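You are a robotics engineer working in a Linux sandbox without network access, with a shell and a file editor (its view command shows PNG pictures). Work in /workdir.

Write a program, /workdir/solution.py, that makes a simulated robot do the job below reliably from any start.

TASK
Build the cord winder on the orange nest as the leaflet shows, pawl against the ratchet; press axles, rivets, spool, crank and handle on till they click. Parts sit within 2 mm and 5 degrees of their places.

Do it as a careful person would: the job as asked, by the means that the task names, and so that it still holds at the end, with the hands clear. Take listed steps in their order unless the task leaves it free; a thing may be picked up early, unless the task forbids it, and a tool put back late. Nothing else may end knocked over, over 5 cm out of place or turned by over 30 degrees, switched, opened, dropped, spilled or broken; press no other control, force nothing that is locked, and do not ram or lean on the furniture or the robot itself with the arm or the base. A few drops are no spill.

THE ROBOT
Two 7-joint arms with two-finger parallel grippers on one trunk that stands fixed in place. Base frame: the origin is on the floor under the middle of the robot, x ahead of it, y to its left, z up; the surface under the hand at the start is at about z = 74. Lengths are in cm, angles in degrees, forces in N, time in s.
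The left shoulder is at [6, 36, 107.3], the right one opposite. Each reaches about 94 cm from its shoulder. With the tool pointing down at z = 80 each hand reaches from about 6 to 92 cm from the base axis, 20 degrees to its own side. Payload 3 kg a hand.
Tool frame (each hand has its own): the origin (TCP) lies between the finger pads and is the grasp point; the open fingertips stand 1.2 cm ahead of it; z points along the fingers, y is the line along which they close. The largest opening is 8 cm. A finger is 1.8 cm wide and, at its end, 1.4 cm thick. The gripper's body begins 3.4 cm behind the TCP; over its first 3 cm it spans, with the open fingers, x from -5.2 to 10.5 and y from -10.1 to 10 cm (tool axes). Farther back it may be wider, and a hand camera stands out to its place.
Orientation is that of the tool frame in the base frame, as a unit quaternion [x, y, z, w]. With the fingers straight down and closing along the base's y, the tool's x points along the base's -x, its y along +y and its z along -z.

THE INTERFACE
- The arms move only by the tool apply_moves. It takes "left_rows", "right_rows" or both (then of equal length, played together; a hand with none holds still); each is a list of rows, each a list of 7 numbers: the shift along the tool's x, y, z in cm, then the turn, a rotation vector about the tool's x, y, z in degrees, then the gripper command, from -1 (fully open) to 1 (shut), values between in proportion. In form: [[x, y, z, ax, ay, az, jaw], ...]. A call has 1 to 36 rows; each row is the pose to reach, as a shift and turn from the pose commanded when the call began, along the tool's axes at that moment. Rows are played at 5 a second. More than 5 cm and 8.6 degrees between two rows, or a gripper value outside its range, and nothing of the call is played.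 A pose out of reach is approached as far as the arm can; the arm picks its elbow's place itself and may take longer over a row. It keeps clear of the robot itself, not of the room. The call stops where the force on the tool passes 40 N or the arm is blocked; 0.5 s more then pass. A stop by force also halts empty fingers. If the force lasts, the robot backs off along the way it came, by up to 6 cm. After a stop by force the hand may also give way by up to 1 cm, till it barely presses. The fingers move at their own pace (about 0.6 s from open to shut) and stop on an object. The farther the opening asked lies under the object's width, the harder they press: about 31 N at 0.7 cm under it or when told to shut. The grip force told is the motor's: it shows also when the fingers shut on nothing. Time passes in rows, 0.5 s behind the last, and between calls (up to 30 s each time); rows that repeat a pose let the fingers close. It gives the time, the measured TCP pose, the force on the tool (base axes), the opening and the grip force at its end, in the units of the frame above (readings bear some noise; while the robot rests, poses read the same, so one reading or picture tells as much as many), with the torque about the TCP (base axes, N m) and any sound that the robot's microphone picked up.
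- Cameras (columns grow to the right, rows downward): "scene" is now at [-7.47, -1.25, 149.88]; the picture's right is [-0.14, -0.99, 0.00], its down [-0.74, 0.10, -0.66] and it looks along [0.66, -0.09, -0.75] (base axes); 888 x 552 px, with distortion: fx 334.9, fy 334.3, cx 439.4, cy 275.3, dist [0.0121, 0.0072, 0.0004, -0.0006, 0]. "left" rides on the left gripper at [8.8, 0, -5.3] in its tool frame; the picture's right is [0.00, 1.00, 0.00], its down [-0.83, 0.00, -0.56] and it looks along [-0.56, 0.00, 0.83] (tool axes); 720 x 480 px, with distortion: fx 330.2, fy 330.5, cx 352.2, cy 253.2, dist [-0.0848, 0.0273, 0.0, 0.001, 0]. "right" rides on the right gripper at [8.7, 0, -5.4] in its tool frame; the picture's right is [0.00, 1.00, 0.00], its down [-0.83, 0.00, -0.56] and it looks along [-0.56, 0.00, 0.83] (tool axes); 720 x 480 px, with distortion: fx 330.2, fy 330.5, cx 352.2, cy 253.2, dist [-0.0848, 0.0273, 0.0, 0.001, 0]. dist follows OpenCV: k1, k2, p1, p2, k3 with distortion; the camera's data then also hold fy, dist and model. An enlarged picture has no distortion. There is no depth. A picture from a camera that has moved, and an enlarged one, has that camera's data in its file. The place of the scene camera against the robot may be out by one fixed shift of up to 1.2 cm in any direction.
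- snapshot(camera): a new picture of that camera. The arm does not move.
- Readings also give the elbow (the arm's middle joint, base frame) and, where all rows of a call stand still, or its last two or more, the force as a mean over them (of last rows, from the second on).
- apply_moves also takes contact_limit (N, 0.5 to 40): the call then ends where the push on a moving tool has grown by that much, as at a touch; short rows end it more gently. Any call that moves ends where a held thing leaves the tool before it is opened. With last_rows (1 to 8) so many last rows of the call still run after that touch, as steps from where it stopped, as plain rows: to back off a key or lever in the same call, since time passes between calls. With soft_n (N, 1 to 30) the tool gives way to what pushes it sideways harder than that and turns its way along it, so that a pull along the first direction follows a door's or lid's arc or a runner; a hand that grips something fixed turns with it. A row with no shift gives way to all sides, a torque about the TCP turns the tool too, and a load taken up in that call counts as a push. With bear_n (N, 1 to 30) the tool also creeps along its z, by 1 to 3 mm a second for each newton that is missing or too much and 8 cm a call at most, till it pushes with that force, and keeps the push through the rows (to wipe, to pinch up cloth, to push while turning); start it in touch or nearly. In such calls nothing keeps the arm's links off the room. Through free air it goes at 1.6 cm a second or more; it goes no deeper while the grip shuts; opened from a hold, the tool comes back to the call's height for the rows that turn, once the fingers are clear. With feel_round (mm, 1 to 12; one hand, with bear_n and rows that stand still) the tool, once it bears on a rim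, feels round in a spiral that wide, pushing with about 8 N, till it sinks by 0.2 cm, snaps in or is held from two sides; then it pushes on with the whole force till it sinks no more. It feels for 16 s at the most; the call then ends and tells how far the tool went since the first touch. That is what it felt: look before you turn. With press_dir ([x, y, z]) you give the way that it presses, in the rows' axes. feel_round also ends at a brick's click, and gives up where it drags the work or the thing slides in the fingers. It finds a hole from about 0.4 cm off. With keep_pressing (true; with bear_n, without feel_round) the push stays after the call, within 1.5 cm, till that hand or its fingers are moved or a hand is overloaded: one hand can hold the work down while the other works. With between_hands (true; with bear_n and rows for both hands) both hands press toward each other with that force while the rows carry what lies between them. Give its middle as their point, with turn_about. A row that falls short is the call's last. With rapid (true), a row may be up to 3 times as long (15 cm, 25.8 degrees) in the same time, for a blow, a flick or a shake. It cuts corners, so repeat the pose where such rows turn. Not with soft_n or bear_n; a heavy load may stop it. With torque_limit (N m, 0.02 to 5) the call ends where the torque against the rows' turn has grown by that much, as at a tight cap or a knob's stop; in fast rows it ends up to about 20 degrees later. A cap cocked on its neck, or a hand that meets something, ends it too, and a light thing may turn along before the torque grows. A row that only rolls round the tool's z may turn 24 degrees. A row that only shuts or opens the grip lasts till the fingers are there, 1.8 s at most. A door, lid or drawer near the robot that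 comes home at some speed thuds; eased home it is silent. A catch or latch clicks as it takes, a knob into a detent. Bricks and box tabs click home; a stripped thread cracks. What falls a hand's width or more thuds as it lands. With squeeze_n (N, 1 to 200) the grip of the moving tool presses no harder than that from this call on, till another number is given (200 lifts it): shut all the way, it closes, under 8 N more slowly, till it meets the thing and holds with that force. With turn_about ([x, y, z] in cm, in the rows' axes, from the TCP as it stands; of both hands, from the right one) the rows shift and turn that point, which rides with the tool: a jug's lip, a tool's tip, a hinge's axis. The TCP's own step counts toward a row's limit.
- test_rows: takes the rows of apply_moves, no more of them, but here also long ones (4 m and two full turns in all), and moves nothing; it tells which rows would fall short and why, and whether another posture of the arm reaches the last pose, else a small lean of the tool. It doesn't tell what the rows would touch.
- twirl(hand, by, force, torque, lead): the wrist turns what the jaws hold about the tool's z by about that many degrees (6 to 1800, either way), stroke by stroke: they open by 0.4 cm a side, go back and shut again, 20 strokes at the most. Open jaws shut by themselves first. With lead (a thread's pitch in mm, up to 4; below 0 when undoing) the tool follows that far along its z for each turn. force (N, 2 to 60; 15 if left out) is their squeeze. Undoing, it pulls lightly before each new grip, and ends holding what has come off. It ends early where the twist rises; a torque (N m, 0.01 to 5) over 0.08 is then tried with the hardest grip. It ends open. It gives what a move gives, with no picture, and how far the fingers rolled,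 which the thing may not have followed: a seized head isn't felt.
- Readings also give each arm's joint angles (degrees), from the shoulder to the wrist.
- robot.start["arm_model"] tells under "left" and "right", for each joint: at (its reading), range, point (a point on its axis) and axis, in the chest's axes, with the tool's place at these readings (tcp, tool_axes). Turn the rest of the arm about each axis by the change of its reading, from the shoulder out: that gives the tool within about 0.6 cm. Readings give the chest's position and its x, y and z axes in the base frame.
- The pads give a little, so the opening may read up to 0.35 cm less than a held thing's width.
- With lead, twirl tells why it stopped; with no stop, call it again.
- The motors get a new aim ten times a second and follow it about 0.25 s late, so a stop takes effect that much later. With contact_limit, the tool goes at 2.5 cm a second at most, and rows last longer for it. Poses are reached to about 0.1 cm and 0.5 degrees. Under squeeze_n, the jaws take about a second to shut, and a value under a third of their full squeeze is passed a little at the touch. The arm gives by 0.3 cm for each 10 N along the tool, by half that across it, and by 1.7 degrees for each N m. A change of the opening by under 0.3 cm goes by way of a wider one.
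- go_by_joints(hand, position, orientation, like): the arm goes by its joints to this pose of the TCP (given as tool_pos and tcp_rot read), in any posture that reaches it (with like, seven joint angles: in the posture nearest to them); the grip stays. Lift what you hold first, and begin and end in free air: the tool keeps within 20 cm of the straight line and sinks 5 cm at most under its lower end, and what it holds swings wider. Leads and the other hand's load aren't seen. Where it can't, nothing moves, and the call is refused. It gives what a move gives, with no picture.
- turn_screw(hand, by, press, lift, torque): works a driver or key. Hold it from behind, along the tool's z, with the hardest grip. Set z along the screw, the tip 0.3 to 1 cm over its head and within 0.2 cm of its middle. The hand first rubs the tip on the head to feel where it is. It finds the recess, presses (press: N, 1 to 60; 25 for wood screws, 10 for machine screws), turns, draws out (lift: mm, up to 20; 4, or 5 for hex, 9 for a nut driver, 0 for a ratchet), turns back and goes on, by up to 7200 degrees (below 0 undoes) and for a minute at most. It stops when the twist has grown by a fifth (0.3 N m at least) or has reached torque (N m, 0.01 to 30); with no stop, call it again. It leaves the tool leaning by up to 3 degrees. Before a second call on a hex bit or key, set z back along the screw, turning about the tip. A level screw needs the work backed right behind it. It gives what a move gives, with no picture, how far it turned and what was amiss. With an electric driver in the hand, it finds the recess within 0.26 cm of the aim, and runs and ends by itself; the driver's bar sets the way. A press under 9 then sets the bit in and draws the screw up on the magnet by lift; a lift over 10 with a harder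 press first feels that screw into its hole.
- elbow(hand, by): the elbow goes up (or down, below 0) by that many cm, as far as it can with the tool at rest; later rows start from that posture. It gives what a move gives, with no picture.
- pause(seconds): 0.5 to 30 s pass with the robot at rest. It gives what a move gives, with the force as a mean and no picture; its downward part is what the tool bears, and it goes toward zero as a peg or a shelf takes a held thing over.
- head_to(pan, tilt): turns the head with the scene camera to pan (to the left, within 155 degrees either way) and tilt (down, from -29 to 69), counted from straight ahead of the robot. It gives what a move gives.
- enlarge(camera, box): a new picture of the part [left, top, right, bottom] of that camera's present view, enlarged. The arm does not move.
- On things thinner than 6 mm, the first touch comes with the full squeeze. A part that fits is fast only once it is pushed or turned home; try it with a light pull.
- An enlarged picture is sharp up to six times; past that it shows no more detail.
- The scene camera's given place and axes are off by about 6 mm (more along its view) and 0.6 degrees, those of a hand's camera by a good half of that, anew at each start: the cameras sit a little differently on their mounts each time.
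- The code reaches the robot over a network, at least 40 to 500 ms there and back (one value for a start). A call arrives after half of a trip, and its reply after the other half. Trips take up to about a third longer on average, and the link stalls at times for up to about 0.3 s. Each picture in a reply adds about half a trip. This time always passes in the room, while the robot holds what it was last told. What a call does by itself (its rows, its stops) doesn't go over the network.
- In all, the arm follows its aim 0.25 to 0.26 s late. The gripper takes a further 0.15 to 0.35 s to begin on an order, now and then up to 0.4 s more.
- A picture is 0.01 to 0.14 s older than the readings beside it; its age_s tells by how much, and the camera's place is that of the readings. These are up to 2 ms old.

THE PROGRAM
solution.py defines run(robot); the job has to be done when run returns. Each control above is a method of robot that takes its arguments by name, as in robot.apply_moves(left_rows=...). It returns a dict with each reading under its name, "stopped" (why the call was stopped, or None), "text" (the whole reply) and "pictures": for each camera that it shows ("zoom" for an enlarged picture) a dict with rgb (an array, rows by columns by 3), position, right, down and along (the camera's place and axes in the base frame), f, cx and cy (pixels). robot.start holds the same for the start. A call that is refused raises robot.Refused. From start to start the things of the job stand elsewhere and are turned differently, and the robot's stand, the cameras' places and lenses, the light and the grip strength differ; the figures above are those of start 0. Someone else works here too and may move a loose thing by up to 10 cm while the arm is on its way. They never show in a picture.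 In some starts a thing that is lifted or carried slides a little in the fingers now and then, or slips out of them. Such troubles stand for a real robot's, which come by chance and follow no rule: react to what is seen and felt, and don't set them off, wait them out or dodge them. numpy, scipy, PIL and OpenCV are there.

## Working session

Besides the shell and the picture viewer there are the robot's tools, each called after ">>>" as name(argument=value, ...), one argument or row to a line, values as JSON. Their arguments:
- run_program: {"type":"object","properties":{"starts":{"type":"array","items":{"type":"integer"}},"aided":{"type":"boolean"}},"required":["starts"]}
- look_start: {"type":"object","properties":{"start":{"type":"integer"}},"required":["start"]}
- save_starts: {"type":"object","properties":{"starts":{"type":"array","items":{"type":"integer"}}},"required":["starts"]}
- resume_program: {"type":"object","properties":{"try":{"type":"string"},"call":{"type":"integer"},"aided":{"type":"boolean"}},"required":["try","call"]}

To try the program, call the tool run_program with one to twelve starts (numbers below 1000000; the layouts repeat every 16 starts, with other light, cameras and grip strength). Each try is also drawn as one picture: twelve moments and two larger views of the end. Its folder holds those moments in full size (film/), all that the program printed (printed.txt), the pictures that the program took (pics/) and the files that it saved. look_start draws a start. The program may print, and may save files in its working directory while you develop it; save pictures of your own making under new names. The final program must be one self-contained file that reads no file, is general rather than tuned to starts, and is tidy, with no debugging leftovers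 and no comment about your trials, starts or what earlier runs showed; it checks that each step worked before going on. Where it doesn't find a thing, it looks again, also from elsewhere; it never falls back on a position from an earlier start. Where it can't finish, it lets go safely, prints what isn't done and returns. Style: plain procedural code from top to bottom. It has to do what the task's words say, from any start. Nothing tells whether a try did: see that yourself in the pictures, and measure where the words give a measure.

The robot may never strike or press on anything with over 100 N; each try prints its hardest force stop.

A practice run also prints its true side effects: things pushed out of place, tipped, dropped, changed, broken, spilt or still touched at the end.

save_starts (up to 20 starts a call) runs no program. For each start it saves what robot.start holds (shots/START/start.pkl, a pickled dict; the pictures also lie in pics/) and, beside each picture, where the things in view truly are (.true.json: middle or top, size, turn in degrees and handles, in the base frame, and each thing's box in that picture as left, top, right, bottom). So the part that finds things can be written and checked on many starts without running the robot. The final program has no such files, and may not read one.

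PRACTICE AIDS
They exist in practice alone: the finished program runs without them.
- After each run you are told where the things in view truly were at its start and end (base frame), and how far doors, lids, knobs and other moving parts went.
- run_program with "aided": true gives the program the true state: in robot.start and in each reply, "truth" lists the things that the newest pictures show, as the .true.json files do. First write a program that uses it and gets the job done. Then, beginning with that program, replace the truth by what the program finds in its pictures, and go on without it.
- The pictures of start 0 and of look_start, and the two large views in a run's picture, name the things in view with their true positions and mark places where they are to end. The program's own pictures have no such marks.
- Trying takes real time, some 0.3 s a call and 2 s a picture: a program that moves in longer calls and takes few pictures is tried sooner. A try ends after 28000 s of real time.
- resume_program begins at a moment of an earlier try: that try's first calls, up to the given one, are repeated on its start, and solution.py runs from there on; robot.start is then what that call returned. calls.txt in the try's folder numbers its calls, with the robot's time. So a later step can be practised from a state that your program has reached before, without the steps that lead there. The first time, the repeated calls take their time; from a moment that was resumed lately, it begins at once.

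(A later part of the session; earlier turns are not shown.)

```bash
cd /workdir && cat src/50_* dbg.py dev.py lg.sh build.py sub.py
```

```text
# ---------------------------------------------------------------- ways to hold a part

# Where the pads can bear on each part: the place of an upright line, the width there, the line's ends, the yaws.
ANY = range(0, 360, 15)
SECTIONS = {
    "case": [((x, 0), 5.8, 0, 0.95, (0, 180)) for x in (-3, 0, 3)] + [(at, 1.0, 1.2, 3.3, ANY) for at in POSTS],
    "cover": [((x, 0), 5.8, 0, 2.7, (0, 180)) for x in (-6, -3, 0, 3, 6)],
    "axle": [((0, 0), 0.6, 0.9, 3.25, ANY), ((0, 0), 1.1, 0.7, 0.85, ANY)],
    "rivet": [((0, 0), 1.28, 1.0, 1.75, ANY), ((0, 0), 0.44, 0.1, 1.0, ANY)],
    "blue": [((0, 0), 1.4, 0.6, 3.6, ANY), ((0, 0), 4.76, 0.15, 0.45, ANY)],
    "yellow": [((0, 0), 1.4, 1.3, 3.6, ANY), ((0, 0), 3.56, 0.15, 0.45, ANY)],
    "green": [((0, 0), 4.18, 0.75, 1.25, ANY), ((0, 0), 2.08, 0.05, 0.7, ANY)],
    "pawl": [((0, 0), 1.3, 0, 1.3, ANY)],
    "spacer": [((0, 0), 1.2, 0, 0.8, ANY)],
    "crank": [((0, 0), 2.16, 0, 1.6, ANY), ((0, -1.25), 4.66, 1.1, 1.6, (0, 180)), (CRANK_PIN, 0.56, 1.9, 2.6, ANY)],
    "spool": [((0, 0), 4.4, 0, 2.5, ANY)],
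    "handle": [((0, 0), 1.8, 0, 2.2, ANY)],
}
TURN_STEP = {"blue": PITCH["blue"], "green": PITCH["green"], "yellow": 180, "case": 360, "cover": 360, "pawl": 360, "crank": 360}
TOPPLES_AT = {"axle": 0, "rivet": 0, "spacer": 40, "crank": 30, "pawl": 20, "handle": 20, "case": 20, "cover": 20}


def spins(angles):
    return np.array([spin(angle) for angle in angles])


def inside_pad(x, z):
    """How far points lie within the outline of a pad."""
    return 0.45 - np.hypot(np.maximum(abs(x) - 0.45, 0), np.maximum(abs(z - 0.15) - 0.6, 0))


@cache
def grips_of(kind):
    """The ways to hold a part; "G" holds poses of the tool in the frame of the part, one for each yaw."""
    grips = []
    for at, width, low, high, yaws in SECTIONS[kind]:
        axis, round_it = np.outer(np.linspace(low, high, 20), UP), shift(*at, 0) @ spins(yaws)
        main = np.hypot(*at) < 1 or kind in ("case", "cover") and width > 5
        for lean in range(-180, 180, 15) if SIZE[kind] < 5 else range(-45, 46, 15):
            for depth in (0.75,) if lean % 180 == 0 else (0.3, 0.75, 0.95):
                for height in np.arange(low - 0.9, high + 0.9, 0.1 if lean % 90 == 0 else 0.2):
                    G = tool_frame([0, 0, height], 0, lean) @ shift(0, 0, -depth)
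                    x, _, z = apply(inverse(G), axis).T
                    length = np.clip(inside_pad(x, z) / 0.4, 0, 1).mean() * (high - low)
                    if length > min(0.25, 0.8 * (high - low)):
                        cost = 0.5 / min(length, 1.4) + 0.1 * np.hypot(*at) + 0.05 * abs(z.mean() - 0.3) + 0.2 * abs(x.mean())
                        grips.append({"G": round_it @ G, "width": width, "cost": min(cost, 1.8 + cost / 9),
                                      "firm": main and length > 0.3})
    if kind == "cover":
        grips += [dict(grip, G=grip["G"] @ turn([roll, 0, 0]), width=6.2, cost=grip["cost"] + abs(roll) / 8, firm=False, askew=True)
                  for grip in grips[::2] for roll in (-14, -8, 8, 14) if grip["G"][0, 2, 3] < 2.9]
    return grips


def fits_hand(kind, grip):
    """For each yaw of a grip, whether only the pads touch the part."""
    if "fits" not in grip:
        frames = np.linalg.inv(grip["G"][:1] if kind in ROUND else grip["G"])
        x, y, z = apply(frames, SKIN[kind][::1 + len(SKIN[kind]) // 2500]).transpose(2, 0, 1)
        beyond = abs(y) - grip["width"] / 2
        pads = (inside_pad(x, np.maximum(z, 0)) > -0.13) & (beyond > 0.04 + 0.26 * (z < -1)) & (beyond < 3)
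        grip["fits"] = np.broadcast_to(~pads.any(1) & (z.min(1) > -3.1), len(grip["G"]))
    return grip["fits"]


def lean_cost(T):
    """The cost of tool poses for leaning; no hand comes in flatter than 50 degrees."""
    return np.where(T[..., 2, 2] < -0.64, (np.degrees(np.arccos(np.clip(-T[..., 2, 2], -1, 1))) / 40) ** 2, np.inf)


def arm_cost(hand, T):
    """The cost of tool poses for a long reach and for a wrist wound far round."""
    spare, roll = np.minimum(reach_left(hand, T), reach_left(hand, shift(0, 0, 5) @ T)), abs(bearings(hand, T)[1] + 45)
    possible = (spare > 0.8) & (roll < 152) & ((T[..., 1, 3] - W["nest"][1, 3]) * SIDE[hand] > -20)
    return np.where(possible, 0.8 / np.maximum(spare, 0.1) + 0.3 * (roll / 150) ** 4, np.inf)


def room_cost(T, openings, room):
    """The cost of a stack of tool poses for leaving the gripper little room."""
    cost = np.full(len(T), np.inf)
    own = np.vstack([side for opening in openings for side in fingers(FINGER_SKIN, opening)])
    left = np.flatnonzero(headroom(apply(T, BODY_SKIN), room[0.8]) > 0.4)
    left = left[headroom(apply(T[left] @ shift(0, 0, -1.5), own), room[0.1]) > 0.1]
    points = apply(T[left], own)
    for margin, price in ((0.1, 1.5), (0.2, 0.6), (0.4, 0.15), (0.8, 0)):
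        over = headroom(points, room[margin])
        cost[left] = np.where(over > 0.08, np.minimum(cost[left], price + np.maximum(0.2 - over, 0) * 3), cost[left])
    return cost


def pick_costs(part, grip, room):
    """For each hand the cost of taking a part up at each yaw of a grip, and the openings on the way in."""
    T = part["pose"] @ grip["G"]
    arms = {hand: arm_cost(hand, T) + lean_cost(T) for hand in SIDE}
    cost, openings = np.full(len(T), np.inf), np.full(len(T), min(grip["width"] + 1.4, 8))
    left = np.flatnonzero((np.minimum(*arms.values()) < np.inf) & (abs(T[:, 2, 1]) < 0.6))
    if len(left):
        cost[left] = room_cost(T[left], (grip["width"], openings[0]), room)
        left = left[cost[left] > 0.4]
        narrow = room_cost(T[left], (grip["width"], grip["width"] + 0.6), room) + 0.4
        openings[left[narrow < cost[left]]] = grip["width"] + 0.6
        cost[left] = np.minimum(cost[left], narrow)
    if cost.min() < np.inf and "askew" not in grip:
        cost[~fits_hand(part["kind"], grip)] = np.inf
    return {hand: grip["cost"] + cost + arms[hand] for hand in SIDE}, openings


def seat_costs(T, width, room):
    """For each hand the cost of a stack of tool poses in which a part is to be seated."""
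    cost = room_cost(T, (width, width + 0.7), room) + 1.5 * lean_cost(T)
    return {hand: cost + arm_cost(hand, T) for hand in SIDE}


def best_over_turns(kind, costs):
    """The costs for the yaws of a grip, where the part may be turned on its seat."""
    if kind == "yellow":
        return np.minimum(costs, np.roll(costs, len(costs) // 2))
    return np.full(len(costs), costs.min()) if kind in ROUND else costs


def promising(part, further):
    """The grips of a part with the least that each can cost, the cheapest first."""
    ranked = [(grip["cost"] + lean_cost(part["pose"] @ grip["G"]).min() + further(grip), grip) for grip in grips_of(part["kind"])]
    return sorted([entry for entry in ranked if entry[0] < np.inf], key=lambda entry: entry[0])


def plan_direct(part, seat, room):
    """The best way to take a part straight to its seat, or None."""
    best = {"cost": 4.5}
    for least, grip in promising(part, lambda grip: 1.5 * lean_cost(grip["G"][0]) if grip["firm"] else np.inf):
        if least >= best["cost"]:
            break
        picks, openings = pick_costs(part, grip, room)
        if min(costs.min() for costs in picks.values()) < best["cost"]:
            for hand, costs in seat_costs(seat @ grip["G"], grip["width"], room).items():
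                costs = picks[hand] + best_over_turns(part["kind"], costs)
                k = costs.argmin()
                if costs[k] < best["cost"] and posture(hand, part["pose"] @ grip["G"][k]) is not None:
                    best = dict(grip, cost=costs[k], hand=hand, G=grip["G"][k], opening=openings[k])
    return best if "hand" in best else None


def free_spot(size, room):
    """The middle of a bare stretch of table that both hands reach."""
    bare = np.uint8(room[0.1][::3, ::3] < W["table"] + 0.05)
    space = cv2.distanceTransform(bare, cv2.DIST_L2, 3) * 0.3
    x, y = 20 + 0.3 * np.arange(bare.shape[0])[:, None], 0.3 * np.arange(bare.shape[1]) - 75
    nest = W["nest"][:3, 3]
    away = np.hypot(x - nest[0] + 14, y - nest[1] / 2)
    worth = np.minimum(space - size, 4) - 0.06 * away - np.maximum(away - 14, 0) - 9 * (x - size < nest[0] - 30)
    row, column = np.unravel_index(worth.argmax(), worth.shape)
    return np.array([x[row, 0], y[column], W["table"]])


def release_pose(kind, G, width):
    """The cost and the tool pose over the table's origin for letting a part go so that it ends upright, if it can."""
    if kind == "spacer" and G[2, 2] > 0:
        G = turn([180, 0, 0]) @ G
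    lean, best = angle_between(G[:3, 2], -UP), (np.inf, G)
    own = np.vstack(fingers(FINGER_SKIN, width + 1))
    for tilt in np.arange(0, lean + 9, 10):
        pose = blend(np.eye(4), swing(G[:3, 2], -UP), tilt / max(lean, 10))
        lowest = apply(pose, np.vstack(SHAPE[kind]))[:, 2].min()
        floor = min(lowest, apply(pose @ G, own)[:, 2].min() - 0.12, apply(pose @ G, BODY_SKIN)[:, 2].min() - 0.5)
        upright = tilt <= TOPPLES_AT.get(kind, 10) and lowest - floor < (0.01 if kind in ("axle", "rivet") else 0.4)
        cost = lean_cost(pose @ G) + min(tilt, 45) / 40 + 4 * (lowest - floor) + 6 * (not upright)
        best = min(best, (cost, shift(-apply(pose, MIDDLE[kind]) * [1, 1, 0] - floor * UP) @ pose @ G), key=lambda entry: entry[0])
    return best


def release_costs(kind, G, width, room, spot):
    """The tool poses for letting a part go at a spot, and their costs for each hand."""
    cost, T = release_pose(kind, G, width)
    T = shift(spot) @ spins(ANY) @ T
    fits = headroom(apply(T @ inverse(G), SKIN[kind][::9]), room[0.4]) > -0.05
    cost = np.where(fits, cost + room_cost(T, (width + 1,), room), np.inf)
    return T, {hand: cost + arm_cost(hand, T) for hand in SIDE}


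def plan_shifting(part, room, bound):
    """The best way to take a part up and to set it down in a free place, or None."""
    kind, best = part["kind"], {"cost": bound}
    spot = free_spot(SIZE[kind], room)
    for least, grip in promising(part, lambda grip: 0):
        if least >= best["cost"]:
            break
        if least + release_pose(kind, grip["G"][0], grip["width"])[0] < best["cost"]:
            picks, openings = pick_costs(part, grip, room)
            for hand, costs in picks.items():
                k = costs.argmin()
                if costs[k] < best["cost"]:
                    cost = costs[k] + release_costs(kind, grip["G"][k], grip["width"], room, spot)[1][hand].min()
                    if cost < best["cost"] and posture(hand, part["pose"] @ grip["G"][k]) is not None:
                        best = dict(grip, cost=cost, hand=hand, G=grip["G"][k], opening=openings[k])
    return best if "hand" in best else None


# ---------------------------------------------------------------- from one hand to the other

@cache
def side_view_of_gripper():
    """A map of the distance from the gripper in the tool's x-z plane, in cells of 0.5 mm, and its outline."""
    solid = np.zeros((1200, 1200), np.uint8)
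    for piece, margin in zip(FINGER + BODY, [0, 0, 0.1] + [0.2] * len(BODY)):
        grown = piece + margin * np.sign(piece - piece.mean(0))
        cv2.fillConvexPoly(solid, cv2.convexHull(np.int32(np.round(grown[:, [0, 2]] * 20 + 600))), 1)
    edge = (cv2.findContours(solid, cv2.RETR_LIST, cv2.CHAIN_APPROX_NONE)[0][0][:, 0] - 600) / 20
    edge = np.vstack([edge[edge[:, 1] > -1][::3], edge[edge[:, 1] <= -1][::14]])
    return cv2.distanceTransform(1 - solid, cv2.DIST_L2, 5) / 20, np.insert(edge, 1, 0, axis=1)


def taking_grips(kind, seat, room):
    """For each hand, the grips in which it could use a part that it is given: costs, tool poses and widths."""
    rows = {hand: [] for hand in SIDE}
    for grip in grips_of(kind):
        if grip["firm"] and grip["G"][0, 2, 2] < -0.85 and grip["cost"] < 1.6 and fits_hand(kind, grip).any():
            standing = release_pose(kind, grip["G"][0], grip["width"])[0] + 2.5
            for hand, costs in seat_costs(seat @ grip["G"], grip["width"], room).items():
                costs = grip["cost"] + np.minimum(best_over_turns(kind, costs), standing)
                rows[hand] += [(cost, G, grip["width"]) for cost, G, fits in zip(costs, grip["G"], fits_hand(kind, grip)) if fits]
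    return {hand: [np.array(column) for column in zip(*rows[hand])] for hand in SIDE}


def second_grip(G, takers, side_view):
    """The cost, tool pose and width of the best grip that leaves room for a gripper at G, with parallel fingers."""
    (costs, poses, widths), (distance, edge) = takers, side_view
    left = np.flatnonzero(abs(poses[:, :3, 1] @ G[:3, 1]) > 0.988)
    gaps = np.full(len(left), np.inf)
    for own, other in ((0, 0), (0, 3), (3, 0)):
        points = apply(shift(0, 0, own) @ inverse(G) @ poses[left] @ shift(0, 0, -other), edge)
        index = np.clip(np.int32(points * 20 + 600.5), 0, 1199)
        gaps = np.minimum(gaps, distance[index[..., 2], index[..., 0]].min(1))
    costs = np.where(gaps > 0.2, costs[left] + 0.3 / np.clip(gaps, 0.1, 0.8), np.inf)
    return (costs.min(), poses[left[costs.argmin()]], widths[left[costs.argmin()]]) if len(left) else (np.inf, G, 0)


def plan_handover(part, seat, room):
    """The best way to take a part up so that the other hand can take it over, or None."""
    takers, side_view, best = taking_grips(part["kind"], seat, room), side_view_of_gripper(), {"cost": 10}
    floor = min(takers[hand][0].min() for hand in SIDE) + 0.37
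    for least, grip in promising(part, lambda grip: floor):
        if least >= best["cost"]:
            break
        picks, openings = pick_costs(part, grip, room)
        for hand, costs in picks.items():
            k = costs.argmin()
            if costs[k] + floor < best["cost"]:
                cost = costs[k] + second_grip(grip["G"][k], takers[OTHER[hand]], side_view)[0]
                if cost < best["cost"] and posture(hand, part["pose"] @ grip["G"][k]) is not None:
                    best = dict(grip, cost=cost, hand=hand, G=grip["G"][k], opening=openings[k], handover=True)
    return best if "hand" in best else None


def meeting_pose(hand, own, other, spot):
    """The pose of a part in which two hands can hold it in the given grips, each from its own side."""
    apart, best = swing(other[:3, 2] - own[:3, 2], [0, SIDE[hand], 0]), (np.inf, None)
    for angle in range(0, 360, 15):
        pose = turn([0, angle, 0]) @ apart
        tools = np.array([pose @ own, pose @ other])
        if tools[:, 2, 2].max() < 0.2 and tools[:, 0, 2].min() > -0.2:
            lowest = apply(tools, gripper_skin(4))[..., 2].min()
            pose = shift(max(spot[0], 48), np.clip(spot[1], -8, 8), spot[2] + max(8 - lowest, 12)) @ pose
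            joints = [posture(name, pose @ G @ shift(0, 0, -back), 14) for name, G in ((hand, own), (OTHER[hand], other))
                      for back in (0, 7)]
            if all(entry is not None for entry in joints):
                strain = sum(((entry[4] / 90) ** 2 + ((entry[6] + 45) / 120) ** 2) for entry in joints)
                best = min(best, (strain + pose[2, 3] / 5, pose), key=lambda entry: entry[0])
    if best[1] is None:
        raise Trouble("the hands cannot meet")
    return best[1]


# ---------------------------------------------------------------- debug (dev build only)
import pickle as _pickle, time as _time, os as _os
_T0 = _time.time()
_KEPT = []
_LOG = []


def log(*a):
    if not _LOG:
        _LOG.append(open("log.txt", "w") if W.get("robot") is not None else __import__("sys").stdout)
    with np.printoptions(suppress=True, linewidth=250):
        print("[%4.0f %5.0f v%d]" % (_time.time() - _T0, W.get("reply", {}).get("clock", 0), len(_KEPT)), *a, file=_LOG[0], flush=True)


def extra(reply):
    known = ("left", "right", "chest", "head", "clock", "stopped", "text", "truth", "pictures")
    return {k: v for k, v in reply.items() if not k.startswith(known)} or ""


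def keep(view):
    _KEPT.append({k: v for k, v in view.items() if k != "rgb"})
    _pickle.dump((_KEPT, W["camera"]), open("views.pkl", "wb"))


class Counted:
    def __init__(s, robot, n=0):
        s.robot, s.n, s.start, s.Refused, s.truth = robot, n, robot.start, robot.Refused, robot.start.get("truth")

    def __getattr__(s, k):
        def call(**kw):
            r = getattr(s.robot, k)(**kw)
            s.n += 1
            s.truth = r.get("truth") or s.truth
            return r
        return call


def dump(name):
    log("CHECKPOINT", name, "call", W["robot"].n)
    _pickle.dump({**{k: v for k, v in W.items() if k not in ("robot", "views", "ground")}, "calls": W["robot"].n}, open(name + ".pkl", "wb"))


def restore(robot, path):
    W.clear()
    W.update(_pickle.load(open(path, "rb")))
    W["robot"] = Counted(robot, W["calls"])
    if "board" in W: map_ground()


_NAME = {'white gear case': 'case', 'clear gear cover': 'cover', 'blue drive gear': 'blue', 'green idler gear': 'green', 'yellow ratchet gear': 'yellow', 'long black pawl': 'pawl', 'brass spacer': 'spacer', 'steel axle': 'axle', 'black push rivet': 'rivet'}


def versus_truth(kind, pose):
    t = getattr(W.get("robot"), "truth", None)
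    if not t: return ""
    P = np.vstack(SHAPE[kind]); c = apply(pose, (P.min(0) + P.max(0)) / 2)
    ths = [x for x in (t["things"] if isinstance(t, dict) else t) if _NAME.get(x["name"]) == kind]
    if not ths: return ""
    th = min(ths, key=lambda x: np.linalg.norm(c - x["centre"]))
    return f"TRUTH d {np.round(c - th['centre'], 2)} tilt {tilt_of(pose):.1f}/{th['tilt']} yaw {heading(pose):.1f}/{th['yaw']}"


def overlay(v, kind, pose, pieces=None, size=240):
    k = size / v['rgb'].shape[1]
    im = cv2.resize(np.ascontiguousarray((255 * (v['rgb'] / 255.) ** 0.75).astype(np.uint8)), None, fx=k, fy=k, interpolation=cv2.INTER_CUBIC)
    lk = cv2.resize(np.dstack([np.uint8(127 + 127 * v['like'])] * 3), None, fx=k, fy=k, interpolation=cv2.INTER_NEAREST)
    if pose is not None:
        _, px, _, _ = outline(v, pieces or SHAPE[kind], pose, 300)
        for p in (px + 0.5) * k - 0.5:
            for a in (im, lk): cv2.circle(a, (int(p[0] * 16), int(p[1] * 16)), 8, (255, 0, 255), -1, shift=4)
    return im, lk


def record(tag, part, pose, n):
    """Saves the state and an overlay of a measurement."""
    fine = part.pop("fine", None)
    name = f"o{len(_KEPT):03d}_{tag}_{part['kind']}"
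    _pickle.dump(({k: v for k, v in W.items() if k not in ("robot", "ground")}, [p is part for p in W["parts"]].index(True), len(_KEPT) - n, len(_KEPT), pose), open(name + ".pkl", "wb"))
    if fine:
        o = [overlay(v, part["kind"], pose, TOOTHED.get(part["kind"]), 300) for v in fine]
        cv2.imwrite(name + ".jpg", np.hstack([x[0] for x in o] + [x[1] for x in o])[..., ::-1])


def log_hand(part, pose, score, views):
    T = views[0]["hands"][0][0]; old = T @ inverse(part["grip"]); m = MIDDLE[part["kind"]]
    log("IN HAND", part["kind"], "score", round(score, 2), "moved(tool)", np.round(T[:3, :3].T @ (apply(pose, m) - apply(old, m)), 3), np.round(T[:3, :3].T @ rotation_of(pose @ inverse(old)), 1), versus_truth(part["kind"], pose))
    record("hand", part, pose, len(views))


def guarded(f):
    try:
        f()
    except Exception:
        import traceback
        t = traceback.format_exc(); log(t); print(t[-400:]); dump("crash")
import pickle,glob,os,json,time
import core
from core import *
np.set_printoptions(suppress=True,linewidth=170,precision=3)
def rundir(n,s=None):
    return sorted(glob.glob(f'/workdir/runs/{int(n):03d}_start'+('*' if s is None else str(s))))[0]
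def load(n,s=None,name='W'):
    d=rundir(n,s)
    V,cam=pickle.load(open(d+'/views.pkl','rb'))
    W.clear()
    if os.path.exists(f'{d}/{name}.pkl'): W.update(pickle.load(open(f'{d}/{name}.pkl','rb')))
    W['camera']=cam
    fs=sorted(glob.glob(d+'/pics/*zoom.png'),key=lambda f:int(os.path.basename(f).split('_')[0]))[-len(V):]
    for v,f in zip(V,fs):
        v['file']=f; correct(v)
        if 'hands' not in v and 'opening' in v: v['hands']=[(v['tool'],v['opening'])]
    for c in cam.values(): c.setdefault('white',np.ones(3))
    W.setdefault('parts',[])
    return Lazy(V)
class Lazy(list):
    def __getitem__(s,i):
        r=list.__getitem__(s,i)
        for v in (r if isinstance(r,list) else [r]):
            if 'rgb' not in v: v['rgb']=cv2.imread(v['file'])[...,::-1].copy()
        return r
def truth(s):
    th={}
    for c in ['scene','left','right']:
        for t in json.load(open(f'/workdir/shots/{s%16}/pics/000_{c}.true.json'))['things']: th[(t['name'],tuple(t['centre']))]=t
    return list(th.values())
def show(ims,nc=3,w=480,name='a'):
    ims=[cv2.resize(np.ascontiguousarray(i),(w,int(i.shape[0]*w/i.shape[1])),interpolation=cv2.INTER_AREA if i.shape[1]>w else cv2.INTER_CUBIC) for i in ims]
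    ims=[np.dstack([i]*3) if i.ndim==2 else i for i in ims]
    h=max(i.shape[0] for i in ims); ims=[np.pad(i,((0,h-i.shape[0]),(0,0),(0,0))) for i in ims]
    while len(ims)%nc: ims.append(ims[0]*0)
    cv2.imwrite(f'/workdir/pics/{name}.png',np.vstack([np.hstack(ims[i:i+nc]) for i in range(0,len(ims),nc)])[...,::-1])
def survey_data(s):
    s%=16
    V=load(11 if s in (0,1,2,3,5,6,7) else 12,s)
    return V[W['n0']:]
def gridview(v,fr,half,cell=0.008,gain=1.0,gamma=0.7,step=0.5):
    rgb,seen,pts=top_view(v,fr,half,cell)
    im=(255*np.clip(rgb/255.*gain,0,1)**gamma).astype(np.uint8)[::-1].copy()
    H,Wd=im.shape[:2]; ov=im.copy()
    for x in np.arange(-20,20,step):
        c=int(round((x+half[0])/cell)); r=H-1-int(round((x+half[1])/cell))
        cv2.line(ov,(c,0),(c,H),(0,255,255),1); cv2.line(ov,(0,r),(Wd,r),(0,255,255),1)
    im=cv2.addWeighted(im,0.65,ov,0.35,0)
    for x in np.arange(-20,20,step):
        c=int(round((x+half[0])/cell)); r=H-1-int(round((x+half[1])/cell))
        if abs(x/step/2-round(x/step/2))<0.01:
            cv2.putText(im,'%g'%x,(c+2,H-5),0,0.5,(255,255,0),1); cv2.putText(im,'%g'%x,(2,r-2),0,0.5,(255,255,0),1)
    return im
def facing(v,p):
    d=unit(np.r_[(p-v['T'][:3,3])[:2],0]); fr=shift(p); fr[:3,:3]=np.c_[np.cross(d,UP),UP,-d]; return fr
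def overlay(v,kind,pose,pieces=None,size=240):
    k=size/v['rgb'].shape[1]
    im=cv2.resize(np.ascontiguousarray((255*(v['rgb']/255.)**0.75).astype(np.uint8)),None,fx=k,fy=k,interpolation=cv2.INTER_CUBIC)
    lk=cv2.resize(np.dstack([np.uint8(127+127*v['like'])]*3),None,fx=k,fy=k,interpolation=cv2.INTER_NEAREST)
    if pose is not None:
        _,px,_,_=outline(v,pieces or SHAPE[kind],pose,400)
        for p in (px+0.5)*k-0.5:
            for a in (im,lk): cv2.circle(a,(int(p[0]*16),int(p[1]*16)),8,(255,0,255),-1,shift=4)
    return im,lk
def survey_state(s):
    V=survey_data(s); W.update(pickle.load(open(f'pics/W{s}.pkl','rb')))
    return V
def state(n,name):
    """Loads a recorded measurement: returns part, views, pose."""
    d=rundir(n); f=sorted(glob.glob(f'{d}/{name}*.pkl'))[0]
    V=load(n); w,i,a,b,pose=pickle.load(open(f,'rb')); W.clear(); W.update(w); map_ground()
    return W['parts'][i],V[a:b],pose
#!/bin/bash
# lg.sh run [pattern-to-exclude]
grep -v "play\|travel\|merits\|swung\|seating\|still there\|ends \|bores${2:+\\|$2}" runs/$1/log.txt | cut -c7-190 | sed 's/  */ /g'
import sys,glob,re
# build.py [main.py] -> dev solution.py + core.py ; build.py final -> clean solution.py
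src=''.join(open(f).read() for f in sorted(glob.glob('/workdir/src/*.py')))
open('/workdir/core.py','w').write(src+open('/workdir/dbg.py').read())
if len(sys.argv)>1 and sys.argv[1]=='final':
    open('/workdir/solution.py','w').write(''.join(l for l in src.splitlines(True) if '#DBG' not in l))
elif len(sys.argv)>1 and sys.argv[1]=='core':
    pass
else:
    open('/workdir/solution.py','w').write(src+open('/workdir/dbg.py').read()+('\n\n'+open(sys.argv[1]).read() if len(sys.argv)>1 else ''))
def sub(f,a,b,n=1):
    f=f if '.' in f else [x for x in __import__('glob').glob('/workdir/src/*.py') if x.split('/')[-1].startswith(f)][0]
    s=open(f).read(); assert a in s,(f,a); assert n!=1 or s.count(a)==1,('ambiguous',f,a); open(f,'w').write(s.replace(a,b))
```

```bash
cd /workdir; ls runs | tail -20; ./lg.sh 023_start19 "sink" | cut -c1-200 | head -150
```

```text
017_start16
017_start17
017_start19
017_start21
017_start22
017_start23
017_start25
017_start26
017_start27
017_start28
017_start29
017_start31
018_start16
018_start19
019_start16
020_start16
021_start16
022_start16
023_start19
023_start2
 85 v19] calib 69 rms mm 0.146 [-0.136 -0.222 -0.396 0.102 -0.139 0.259 -0.03 -0.298 -0.242 -0.04 0.255 -0.447 -0.012 -0.047 -0.024 -0.018]
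 85 v19] calib 69 rms mm 0.146 [-0.137 -0.222 -0.397 0.101 -0.139 0.259 -0.03 -0.297 -0.242 -0.039 0.256 -0.447 -0.013 -0.047 -0.024 -0.018]
 85 v19] nest [58.98739707 -3.44692192 75.17628927] -90.01802738805267
 151 v35] FOUND case 0.98 spool 0.98 blue 0.97 green 0.91 yellow 0.93 handle 0.97 spacer 0.96 spacer 0.91 cover 0.92 crank 0.93 pawl 0.93 rivet 0.93 rivet 0.92 rivet 0.92 rivet 0.92 a
 196 v38] LOCATE green 0.76 [60.88 -1.77 75.15] 0 TRUTH d [0.08 0.03 0.01] tilt 0.0/0 yaw -2.5/25.0
 196 v38] PICK green right cost 1.09 w 4.18 lean 0 tip [0. 0. 0.3]
 226 v41] IN HAND green score 0.79 moved(tool) [ 0.041 -0. 0.057] [-0. 0. 0.1] TRUTH d [-0.02 -0.06 -0.12] tilt 0.4/0 yaw 39.8/67.0
 231 v41] SET DOWN green 0.03 [41.3 -0.2 75.5]
 261 v44] LOCATE spacer 0.88 [56.98 -8.64 75.18] 0 TRUTH d [-0.02 -0.04 -0.02] tilt 0.0/0 yaw 4.7/-15.0
 261 v44] PICK spacer right cost 2.11 w 1.2 lean 0 tip [0. 0. 0.15]
 286 v47] IN HAND spacer score 0.79 moved(tool) [-0.017 0. 0.004] [0. 0. 0.] TRUTH d [ 0.03 -0.01 -0.01] tilt 0.3/0 yaw 60.3/41.0
 290 v47] SET DOWN spacer 0.14 [43.4 -6.9 75.3]
 303 v47] CHECKPOINT cleared call 191
 323 v50] LOCATE case 0.95 [75.11 7.1 73.98] 0 TRUTH d [ 0.01 -0. -0.02] tilt 0.0/0 yaw -90.7/-91.0
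 323 v50] PICK case left cost 1.19 w 1.0 lean 0 tip [-7. -1.9 1.35]
 354 v53] IN HAND case score 0.95 moved(tool) [ 0.024 0.018 -0.01 ] [ 0. -0. -0.3] TRUTH d [-0.01 0.06 -0.03] tilt 0.2/0 yaw -134.5/-135.0
 360 v53] SET DOWN case 0.02 [39.6 16.3 76.5]
 394 v56] LOCATE case 0.96 [37.82 9.29 73.98] 0 TRUTH d [ 0.02 -0.01 -0.02] tilt 0.0/0 yaw -120.2/-120.0
 394 v56] PICK case right cost 1.12 w 5.8 lean 0 tip [-0. 0. 0.25]
 428 v59] IN HAND case score 0.93 moved(tool) [0.02 0.025 0.034] [-0.5 -0.2 0.2] TRUTH d [ 0.02 0.01 -0.05] tilt 0.7/0 yaw -65.5/-65.0
 452 v59] GAP case -0.02 0.02 [ 1.3 3.7 -1.6]
 473 v62] placed TRUTH d [-0.03 -0.03 -0.01] tilt 0.5/0 yaw -89.7/-90.0
 473 v62] CASE [0.05782122 0.0118971 0. ] -89.70322970911059 0.8798027768078166
 473 v62] CHECKPOINT s0 call 299
 495 v65] LOCATE axle 0.79 [63.69 8.22 73.98] 0 TRUTH d [-0.01 0.02 -0.02] tilt 0.0/0 yaw 5.5/-113.0
 495 v65] PICK axle left cost 0.47 w 0.6 lean 0 tip [ 0. -0. 1.45]
 520 v68] IN HAND axle score 0.87 moved(tool) [ 0.07 -0. -0.006] [0. 0. 0.] TRUTH d [-0.02 0.04 -0.05] tilt 0.3/0 yaw -14.8/-134.0
 546 v68] press 16 [58.99 0.85 78.13] [-1.32 1.52 14.37] snap
 546 v68] CLICK True -0.05
 547 v68] GAP axle 0.28 -0.05 [-1.52 1.88 15.64]
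 568 v71] placed TRUTH d [ 0.11 0.05 -0.1 ] tilt 0.4/0 yaw -14.8/-134.0
 568 v71] CHECKPOINT s1 call 360
 580 v74] LOCATE axle 0.87 [77.36 17.41 73.98] 0 TRUTH d [-0.04 0.01 -0.02] tilt 0.0/0 yaw -0.8/-16.0
 580 v74] PICK axle left cost 0.57 w 0.6 lean 0 tip [0. 0. 1.65]
 606 v77] IN HAND axle score 0.88 moved(tool) [ 0.086 -0. -0.001] [0. 0. 0.] TRUTH d [-0.01 0.06 -0.07] tilt 0.3/0 yaw -89.8/-105.0
 627 v77] CLICK True 0.1
 628 v77] GAP axle 0.1 0.1 [-0.7 0.4 0.9]
 648 v80] placed TRUTH d [ 0.04 0.03 -0.04] tilt 0.3/2 yaw -89.7/-104.0
 648 v80] CHECKPOINT s2 call 416
 664 v83] LOCATE axle 0.83 [38.67 18.26 73.98] 0 TRUTH d [-0.03 -0.04 -0.02] tilt 0.0/0 yaw 1.5/-6.0
 664 v83] PICK axle left cost 0.44 w 0.6 lean 0 tip [ 0. -0. 1.15]
 689 v86] IN HAND axle score 0.86 moved(tool) [ 0.09 -0. -0.019] [0. 0. 0.] TRUTH d [ 0.02 0.08 -0.05] tilt 0.3/1 yaw -15.0/-20.0
 706 v86] press 16 [59.25 -5.34 77.45] [-2.43 3.72 11.68] 
 708 v86] press 23 [59.26 -5.35 77.44] [-5.62 7.31 22.6 ] 
 711 v86] press 30 [59.27 -5.35 77.44] [-8.61 9.44 29.59] 
 711 v86] CLICK False -0.43
 712 v86] GAP axle 0.67 -0.43 [-8.64 9.62 30.11]
 733 v89] placed TRUTH d [-0.1 2.75 0.93] tilt 0.4/96 yaw -29.8/169.0
 733 v89] CHECKPOINT s3 call 471
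 750 v92] LOCATE axle 0.81 [48.61 32.86 73.98] 0 TRUTH d [ 0.01 -0.04 -0.02] tilt 0.0/0 yaw 2.5/93.0
 750 v92] PICK axle left cost 0.47 w 0.6 lean 0 tip [ 0. -0. 1.65]
 774 v95] IN HAND axle score 0.89 moved(tool) [ 0.052 0. -0.023] [0. 0. 0.] TRUTH d [0.04 0.09 0.02] tilt 0.1/0 yaw -45.0/45.0
 798 v95] press 16 [58.26 -8.16 78.31] [-2.31 2.48 13.89] snap
 798 v95] CLICK True -0.06
 799 v95] GAP axle 0.31 -0.06 [-2.9 2.34 15.12]
 821 v98] placed TRUTH d [-0.03 -0.02 -0.1 ] tilt 0.2/1 yaw -44.5/46.0
 821 v98] CHECKPOINT s4 call 529
 843 v101] LOCATE blue 0.77 [49.19 -2.74 73.98] 0 TRUTH d [-0.01 0.06 0.03] tilt 0.0/0 yaw -2.9/-63.0
 843 v101] PICK blue right cost 0.86 w 1.4 lean 0 tip [0. 0. 2.55]
 871 v104] IN HAND blue score 0.78 moved(tool) [ 0.041 -0. -0.013] [-0. 0. 0.4] TRUTH d [-0.02 -0.04 -0.07] tilt 0.1/1 yaw -0.5/-60.0
 908 v104] GAP blue -0.11 -0.11 [-1. 0.1 0.6]
 930 v107] placed TRUTH d [ 0.02 -0.05 -0.05] tilt 0.2/0 yaw 6.0/-53.0
 930 v107] CHECKPOINT s5 call 598
 945 v110] LOCATE yellow 0.82 [ 58.13 -16.42 74.85] 30 TRUTH d [ 0.02 0. -0.05] tilt 29.9/30 yaw -162.9/-3.0
 945 v110] PICK yellow right cost 1.19 w 1.4 lean 21 tip [-0.2 -0.12 2.53]
 978 v113] IN HAND yellow score 0.81 moved(tool) [ 0.028 -0. 0.234] [0.2 0. 0.8] TRUTH d [-0.04 0.02 -0.02] tilt 15.1/12 yaw -121.7/37.0
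 1011 v113] GAP yellow 0.33 0.42 [0. 0. 0.2]
 1032 v116] placed TRUTH d [ 0.95 -1.12 0.77] tilt 0.2/20 yaw -89.6/64.0
 1032 v116] CHECKPOINT s6 call 665
 1050 v119] LOCATE pawl 0.64 [65.85 20.61 75.18] 0 TRUTH d [-0.07 0.05 -0.07] tilt 0.0/0 yaw 102.8/102.0
 1050 v119] PICK pawl left cost 2.37 w 1.3 lean 15 tip [-0.06 0.03 0.66]
 1084 v122] IN HAND pawl score 0.94 moved(tool) [0.069 0.044 0.023] [-0.3 -2.2 1.1] TRUTH d [-0.02 0.03 -0.04] tilt 17.4/16 yaw -59.7/-59.0
 1121 v122] GAP pawl 0.03 0.05 [0.1 1.1 1.6]
 1122 v122] twist [ 0.22 -0.22 0.15] [0.03, 0.0, 0.03]
 1123 v122] twist [0.34 0.02 0.36] [0.01, 0.03, -0.01]
 1124 v122] twist [ 0.05 -0.2 0.04] [0.01, 0.01, -0.01]
 1126 v122] twist [-0.84 2.9 0.18] [0.01, 0.04, 0.01]
 1127 v122] twist [-0.02 2.23 0.95] [0.01, 0.01, 0.02]
 1128 v122] twist [-0.6 1.14 -0.06] [0.0, -0.04, -0.03]
 1147 v125] placed TRUTH d [ 0.06 0.03 -0.07] tilt 0.1/5 yaw -86.8/-86.0
 1147 v125] CHECKPOINT s7 call 742
 1169 v128] LOCATE green 0.74 [41.17 -0.34 73.95] 0 TRUTH d [-0.03 -0.04 0.01] tilt 0.0/0 yaw 1.0/43.0
 1169 v128] PICK green right cost 1.1 w 4.18 lean 0 tip [0. 0. 0.4]
 1196 v131] IN HAND green score 0.76 moved(tool) [-0.055 0. -0.226] [0. 2.2 1.5] TRUTH d [0.07 0.01 0.04] tilt 2.1/5 yaw 23.1/66.0
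 1217 v131] GAP green 2.12 2.13 [0.5 1.5 1.9]
 1239 v134] placed TRUTH d [ 0.04 0.12 -0. ] tilt 0.2/16 yaw -6.4/35.0
 1239 v134] CHECKPOINT s8 call 802
 1253 v137] LOCATE spacer 0.6 [43.44 -6.88 73.98] 0 TRUTH d [ 0.04 0.02 -0.02] tilt 0.0/0 yaw -4.3/41.0
 1253 v137] PICK spacer right cost 1.5 w 1.2 lean 0 tip [0. 0. 0.15]
 1280 v140] IN HAND spacer score 0.8 moved(tool) [-0.036 -0. -0.007] [0. 0. 0.] TRUTH d [-0.02 0.02 -0.02] tilt 0.3/0 yaw -0.2/45.0
 1285 v140] SET DOWN spacer 0.03 [44.9 -1.7 75.4]
 1314 v143] LOCATE spacer 0.66 [44.9 -1.81 73.98] 0 TRUTH d [-0. -0.01 -0.02] tilt 0.0/0 yaw -5.1/45.0
 1314 v143] PICK spacer right cost 1.51 w 1.2 lean 0 tip [0. 0. 0.15]
 1339 v146] IN HAND spacer score 0.81 moved(tool) [ 0.01 -0. -0.052] [0. 0. 0.] TRUTH d [-0.01 -0.04 -0.05] tilt 0.0/0 yaw -0.0/50.0
 1343 v146] SET DOWN spacer 0.39 [44.9 -1.8 75.3]
 1374 v149] LOCATE spacer 0.7 [44.87 -1.84 73.98] 0 TRUTH d [-0.03 -0.04 -0.02] tilt 0.0/0 yaw -6.1/50.0
 1374 v149] PICK spacer right cost 1.51 w 1.2 lean 0 tip [0. 0. 0.15]
 1400 v152] IN HAND spacer score 0.8 moved(tool) [ 0.011 0. -0.044] [0. 0. 0.] TRUTH d [ 0. -0.04 -0.08] tilt 0.1/0 yaw -0.1/56.0
 1404 v152] SET DOWN spacer 0.46 [44.9 -1.8 75.3]
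 1433 v155] LOCATE spacer 0.7 [44.92 -1.79 73.98] 0 TRUTH d [ 0.02 0.01 -0.02] tilt 0.0/0 yaw 7.1/56.0
 1433 v155] PICK spacer right cost 1.51 w 1.2 lean 0 tip [0. 0. 0.15]
 1458 v158] IN HAND spacer score 0.81 moved(tool) [ 0.043 0. -0.073] [0. 0. 0.] TRUTH d [-0.04 -0.05 -0.01] tilt 0.0/0 yaw 14.7/63.0
 1462 v158] SET DOWN spacer 0.56 [44.9 -1.7 75.3]
 1492 v161] LOCATE spacer 0.63 [44.95 -1.83 73.98] 0 TRUTH d [ 0.05 -0.03 -0.02] tilt 0.0/0 yaw -16.6/63.0
 1492 v161] PICK spacer right cost 1.51 w 1.2 lean 0 tip [-0. 0. 0.15]
 1521 v164] IN HAND spacer score 0.81 moved(tool) [ 0.003 0. -0.075] [0. 0. 0.] TRUTH d [-0.03 -0.01 -0.07] tilt 0.0/2 yaw -15.3/64.0
 1526 v164] SET DOWN spacer 0.78 [44.9 -1.9 75.3]
 1556 v167] LOCATE spacer 0.68 [44.91 -1.77 73.98] 0 TRUTH d [ 0.01 0.03 -0.02] tilt 0.0/0 yaw -4.3/49.0
 1556 v167] PICK spacer right cost 1.51 w 1.2 lean 0 tip [0. 0. 0.15]
 1582 v170] IN HAND spacer score 0.82 moved(tool) [-0.034 0. -0.06 ] [0. 0. 0.] TRUTH d [ 0. 0.02 -0.07] tilt 0.0/0 yaw -0.3/53.0
 1586 v170] SET DOWN spacer 0.27 [44.9 -1.9 75.3]
 1616 v173] LOCATE spacer 0.7 [44.85 -1.78 73.98] 0 TRUTH d [ 0.05 0.02 -0.02] tilt 0.0/0 yaw 7.3/53.0
 1616 v173] PICK spacer right cost 1.51 w 1.2 lean 0 tip [0. 0. 0.15]
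 1642 v176] IN HAND spacer score 0.82 moved(tool) [ 0.029 0. -0.083] [0. 0. 0.] TRUTH d [ 0.01 -0.02 -0.04] tilt 0.1/0 yaw 14.9/60.0
 1646 v176] SET DOWN spacer 0.36 [44.9 -1.7 75.3]
 1676 v179] LOCATE spacer 0.68 [44.89 -1.8 73.98] 0 TRUTH d [-0.01 -0. -0.02] tilt 0.0/0 yaw -5.4/60.0
 1676 v179] PICK spacer right cost 1.51 w 1.2 lean 0 tip [0. 0. 0.15]
 1702 v182] IN HAND spacer score 0.82 moved(tool) [ 0.011 0. -0.028] [0. 0. 0.] TRUTH d [-0.01 -0. -0.06] tilt 0.5/0 yaw -0.0/65.0
 1707 v182] SET DOWN spacer 0.69 [44.9 -1.8 75.3]
 1737 v185] LOCATE spacer 0.71 [44.88 -1.82 73.98] 0 TRUTH d [-0.02 -0.02 -0.02] tilt 0.0/0 yaw 6.6/50.0
 1737 v185] PICK spacer right cost 1.51 w 1.2 lean 0 tip [0. 0. 0.15]
 1765 v188] IN HAND spacer score 0.82 moved(tool) [ 0.006 -0. -0.072] [0. 0. 0.] TRUTH d [ 0.02 0.03 -0.04] tilt 0.2/0 yaw 14.7/58.0
 1770 v188] SET DOWN spacer 0.4 [44.9 -1.8 75.3]
 1799 v191] LOCATE spacer 0.68 [44.89 -1.84 73.98] 0 TRUTH d [-0.01 -0.04 -0.02] tilt 0.0/0 yaw -15.4/43.0
 1799 v191] PICK spacer right cost 1.51 w 1.2 lean 0 tip [-0. 0. 0.15]
 1827 v194] IN HAND spacer score 0.83 moved(tool) [-0.004 0. -0.082] [0. 0. 0.] TRUTH d [-0.01 0.01 -0.08] tilt 0.0/1 yaw -14.9/46.0
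 1832 v194] SET DOWN spacer 0.03 [44.9 -1.7 75.4]
 1844 v194] Traceback (most recent call last):
 "solution.py", line 1906, in guarded
)
^
 "solution.py", line 1947, in main
t(kind, at)
~^^^^^^^^^^
 "solution.py", line 1914, in put
rt = fetch(kind, seat)
 "solution.py", line 1754, in fetch
ise Trouble(f"the {kind} cannot be got hold of")
ath>.Trouble: the spacer cannot be got hold of

 1844 v194] CHECKPOINT crash call 1205
```

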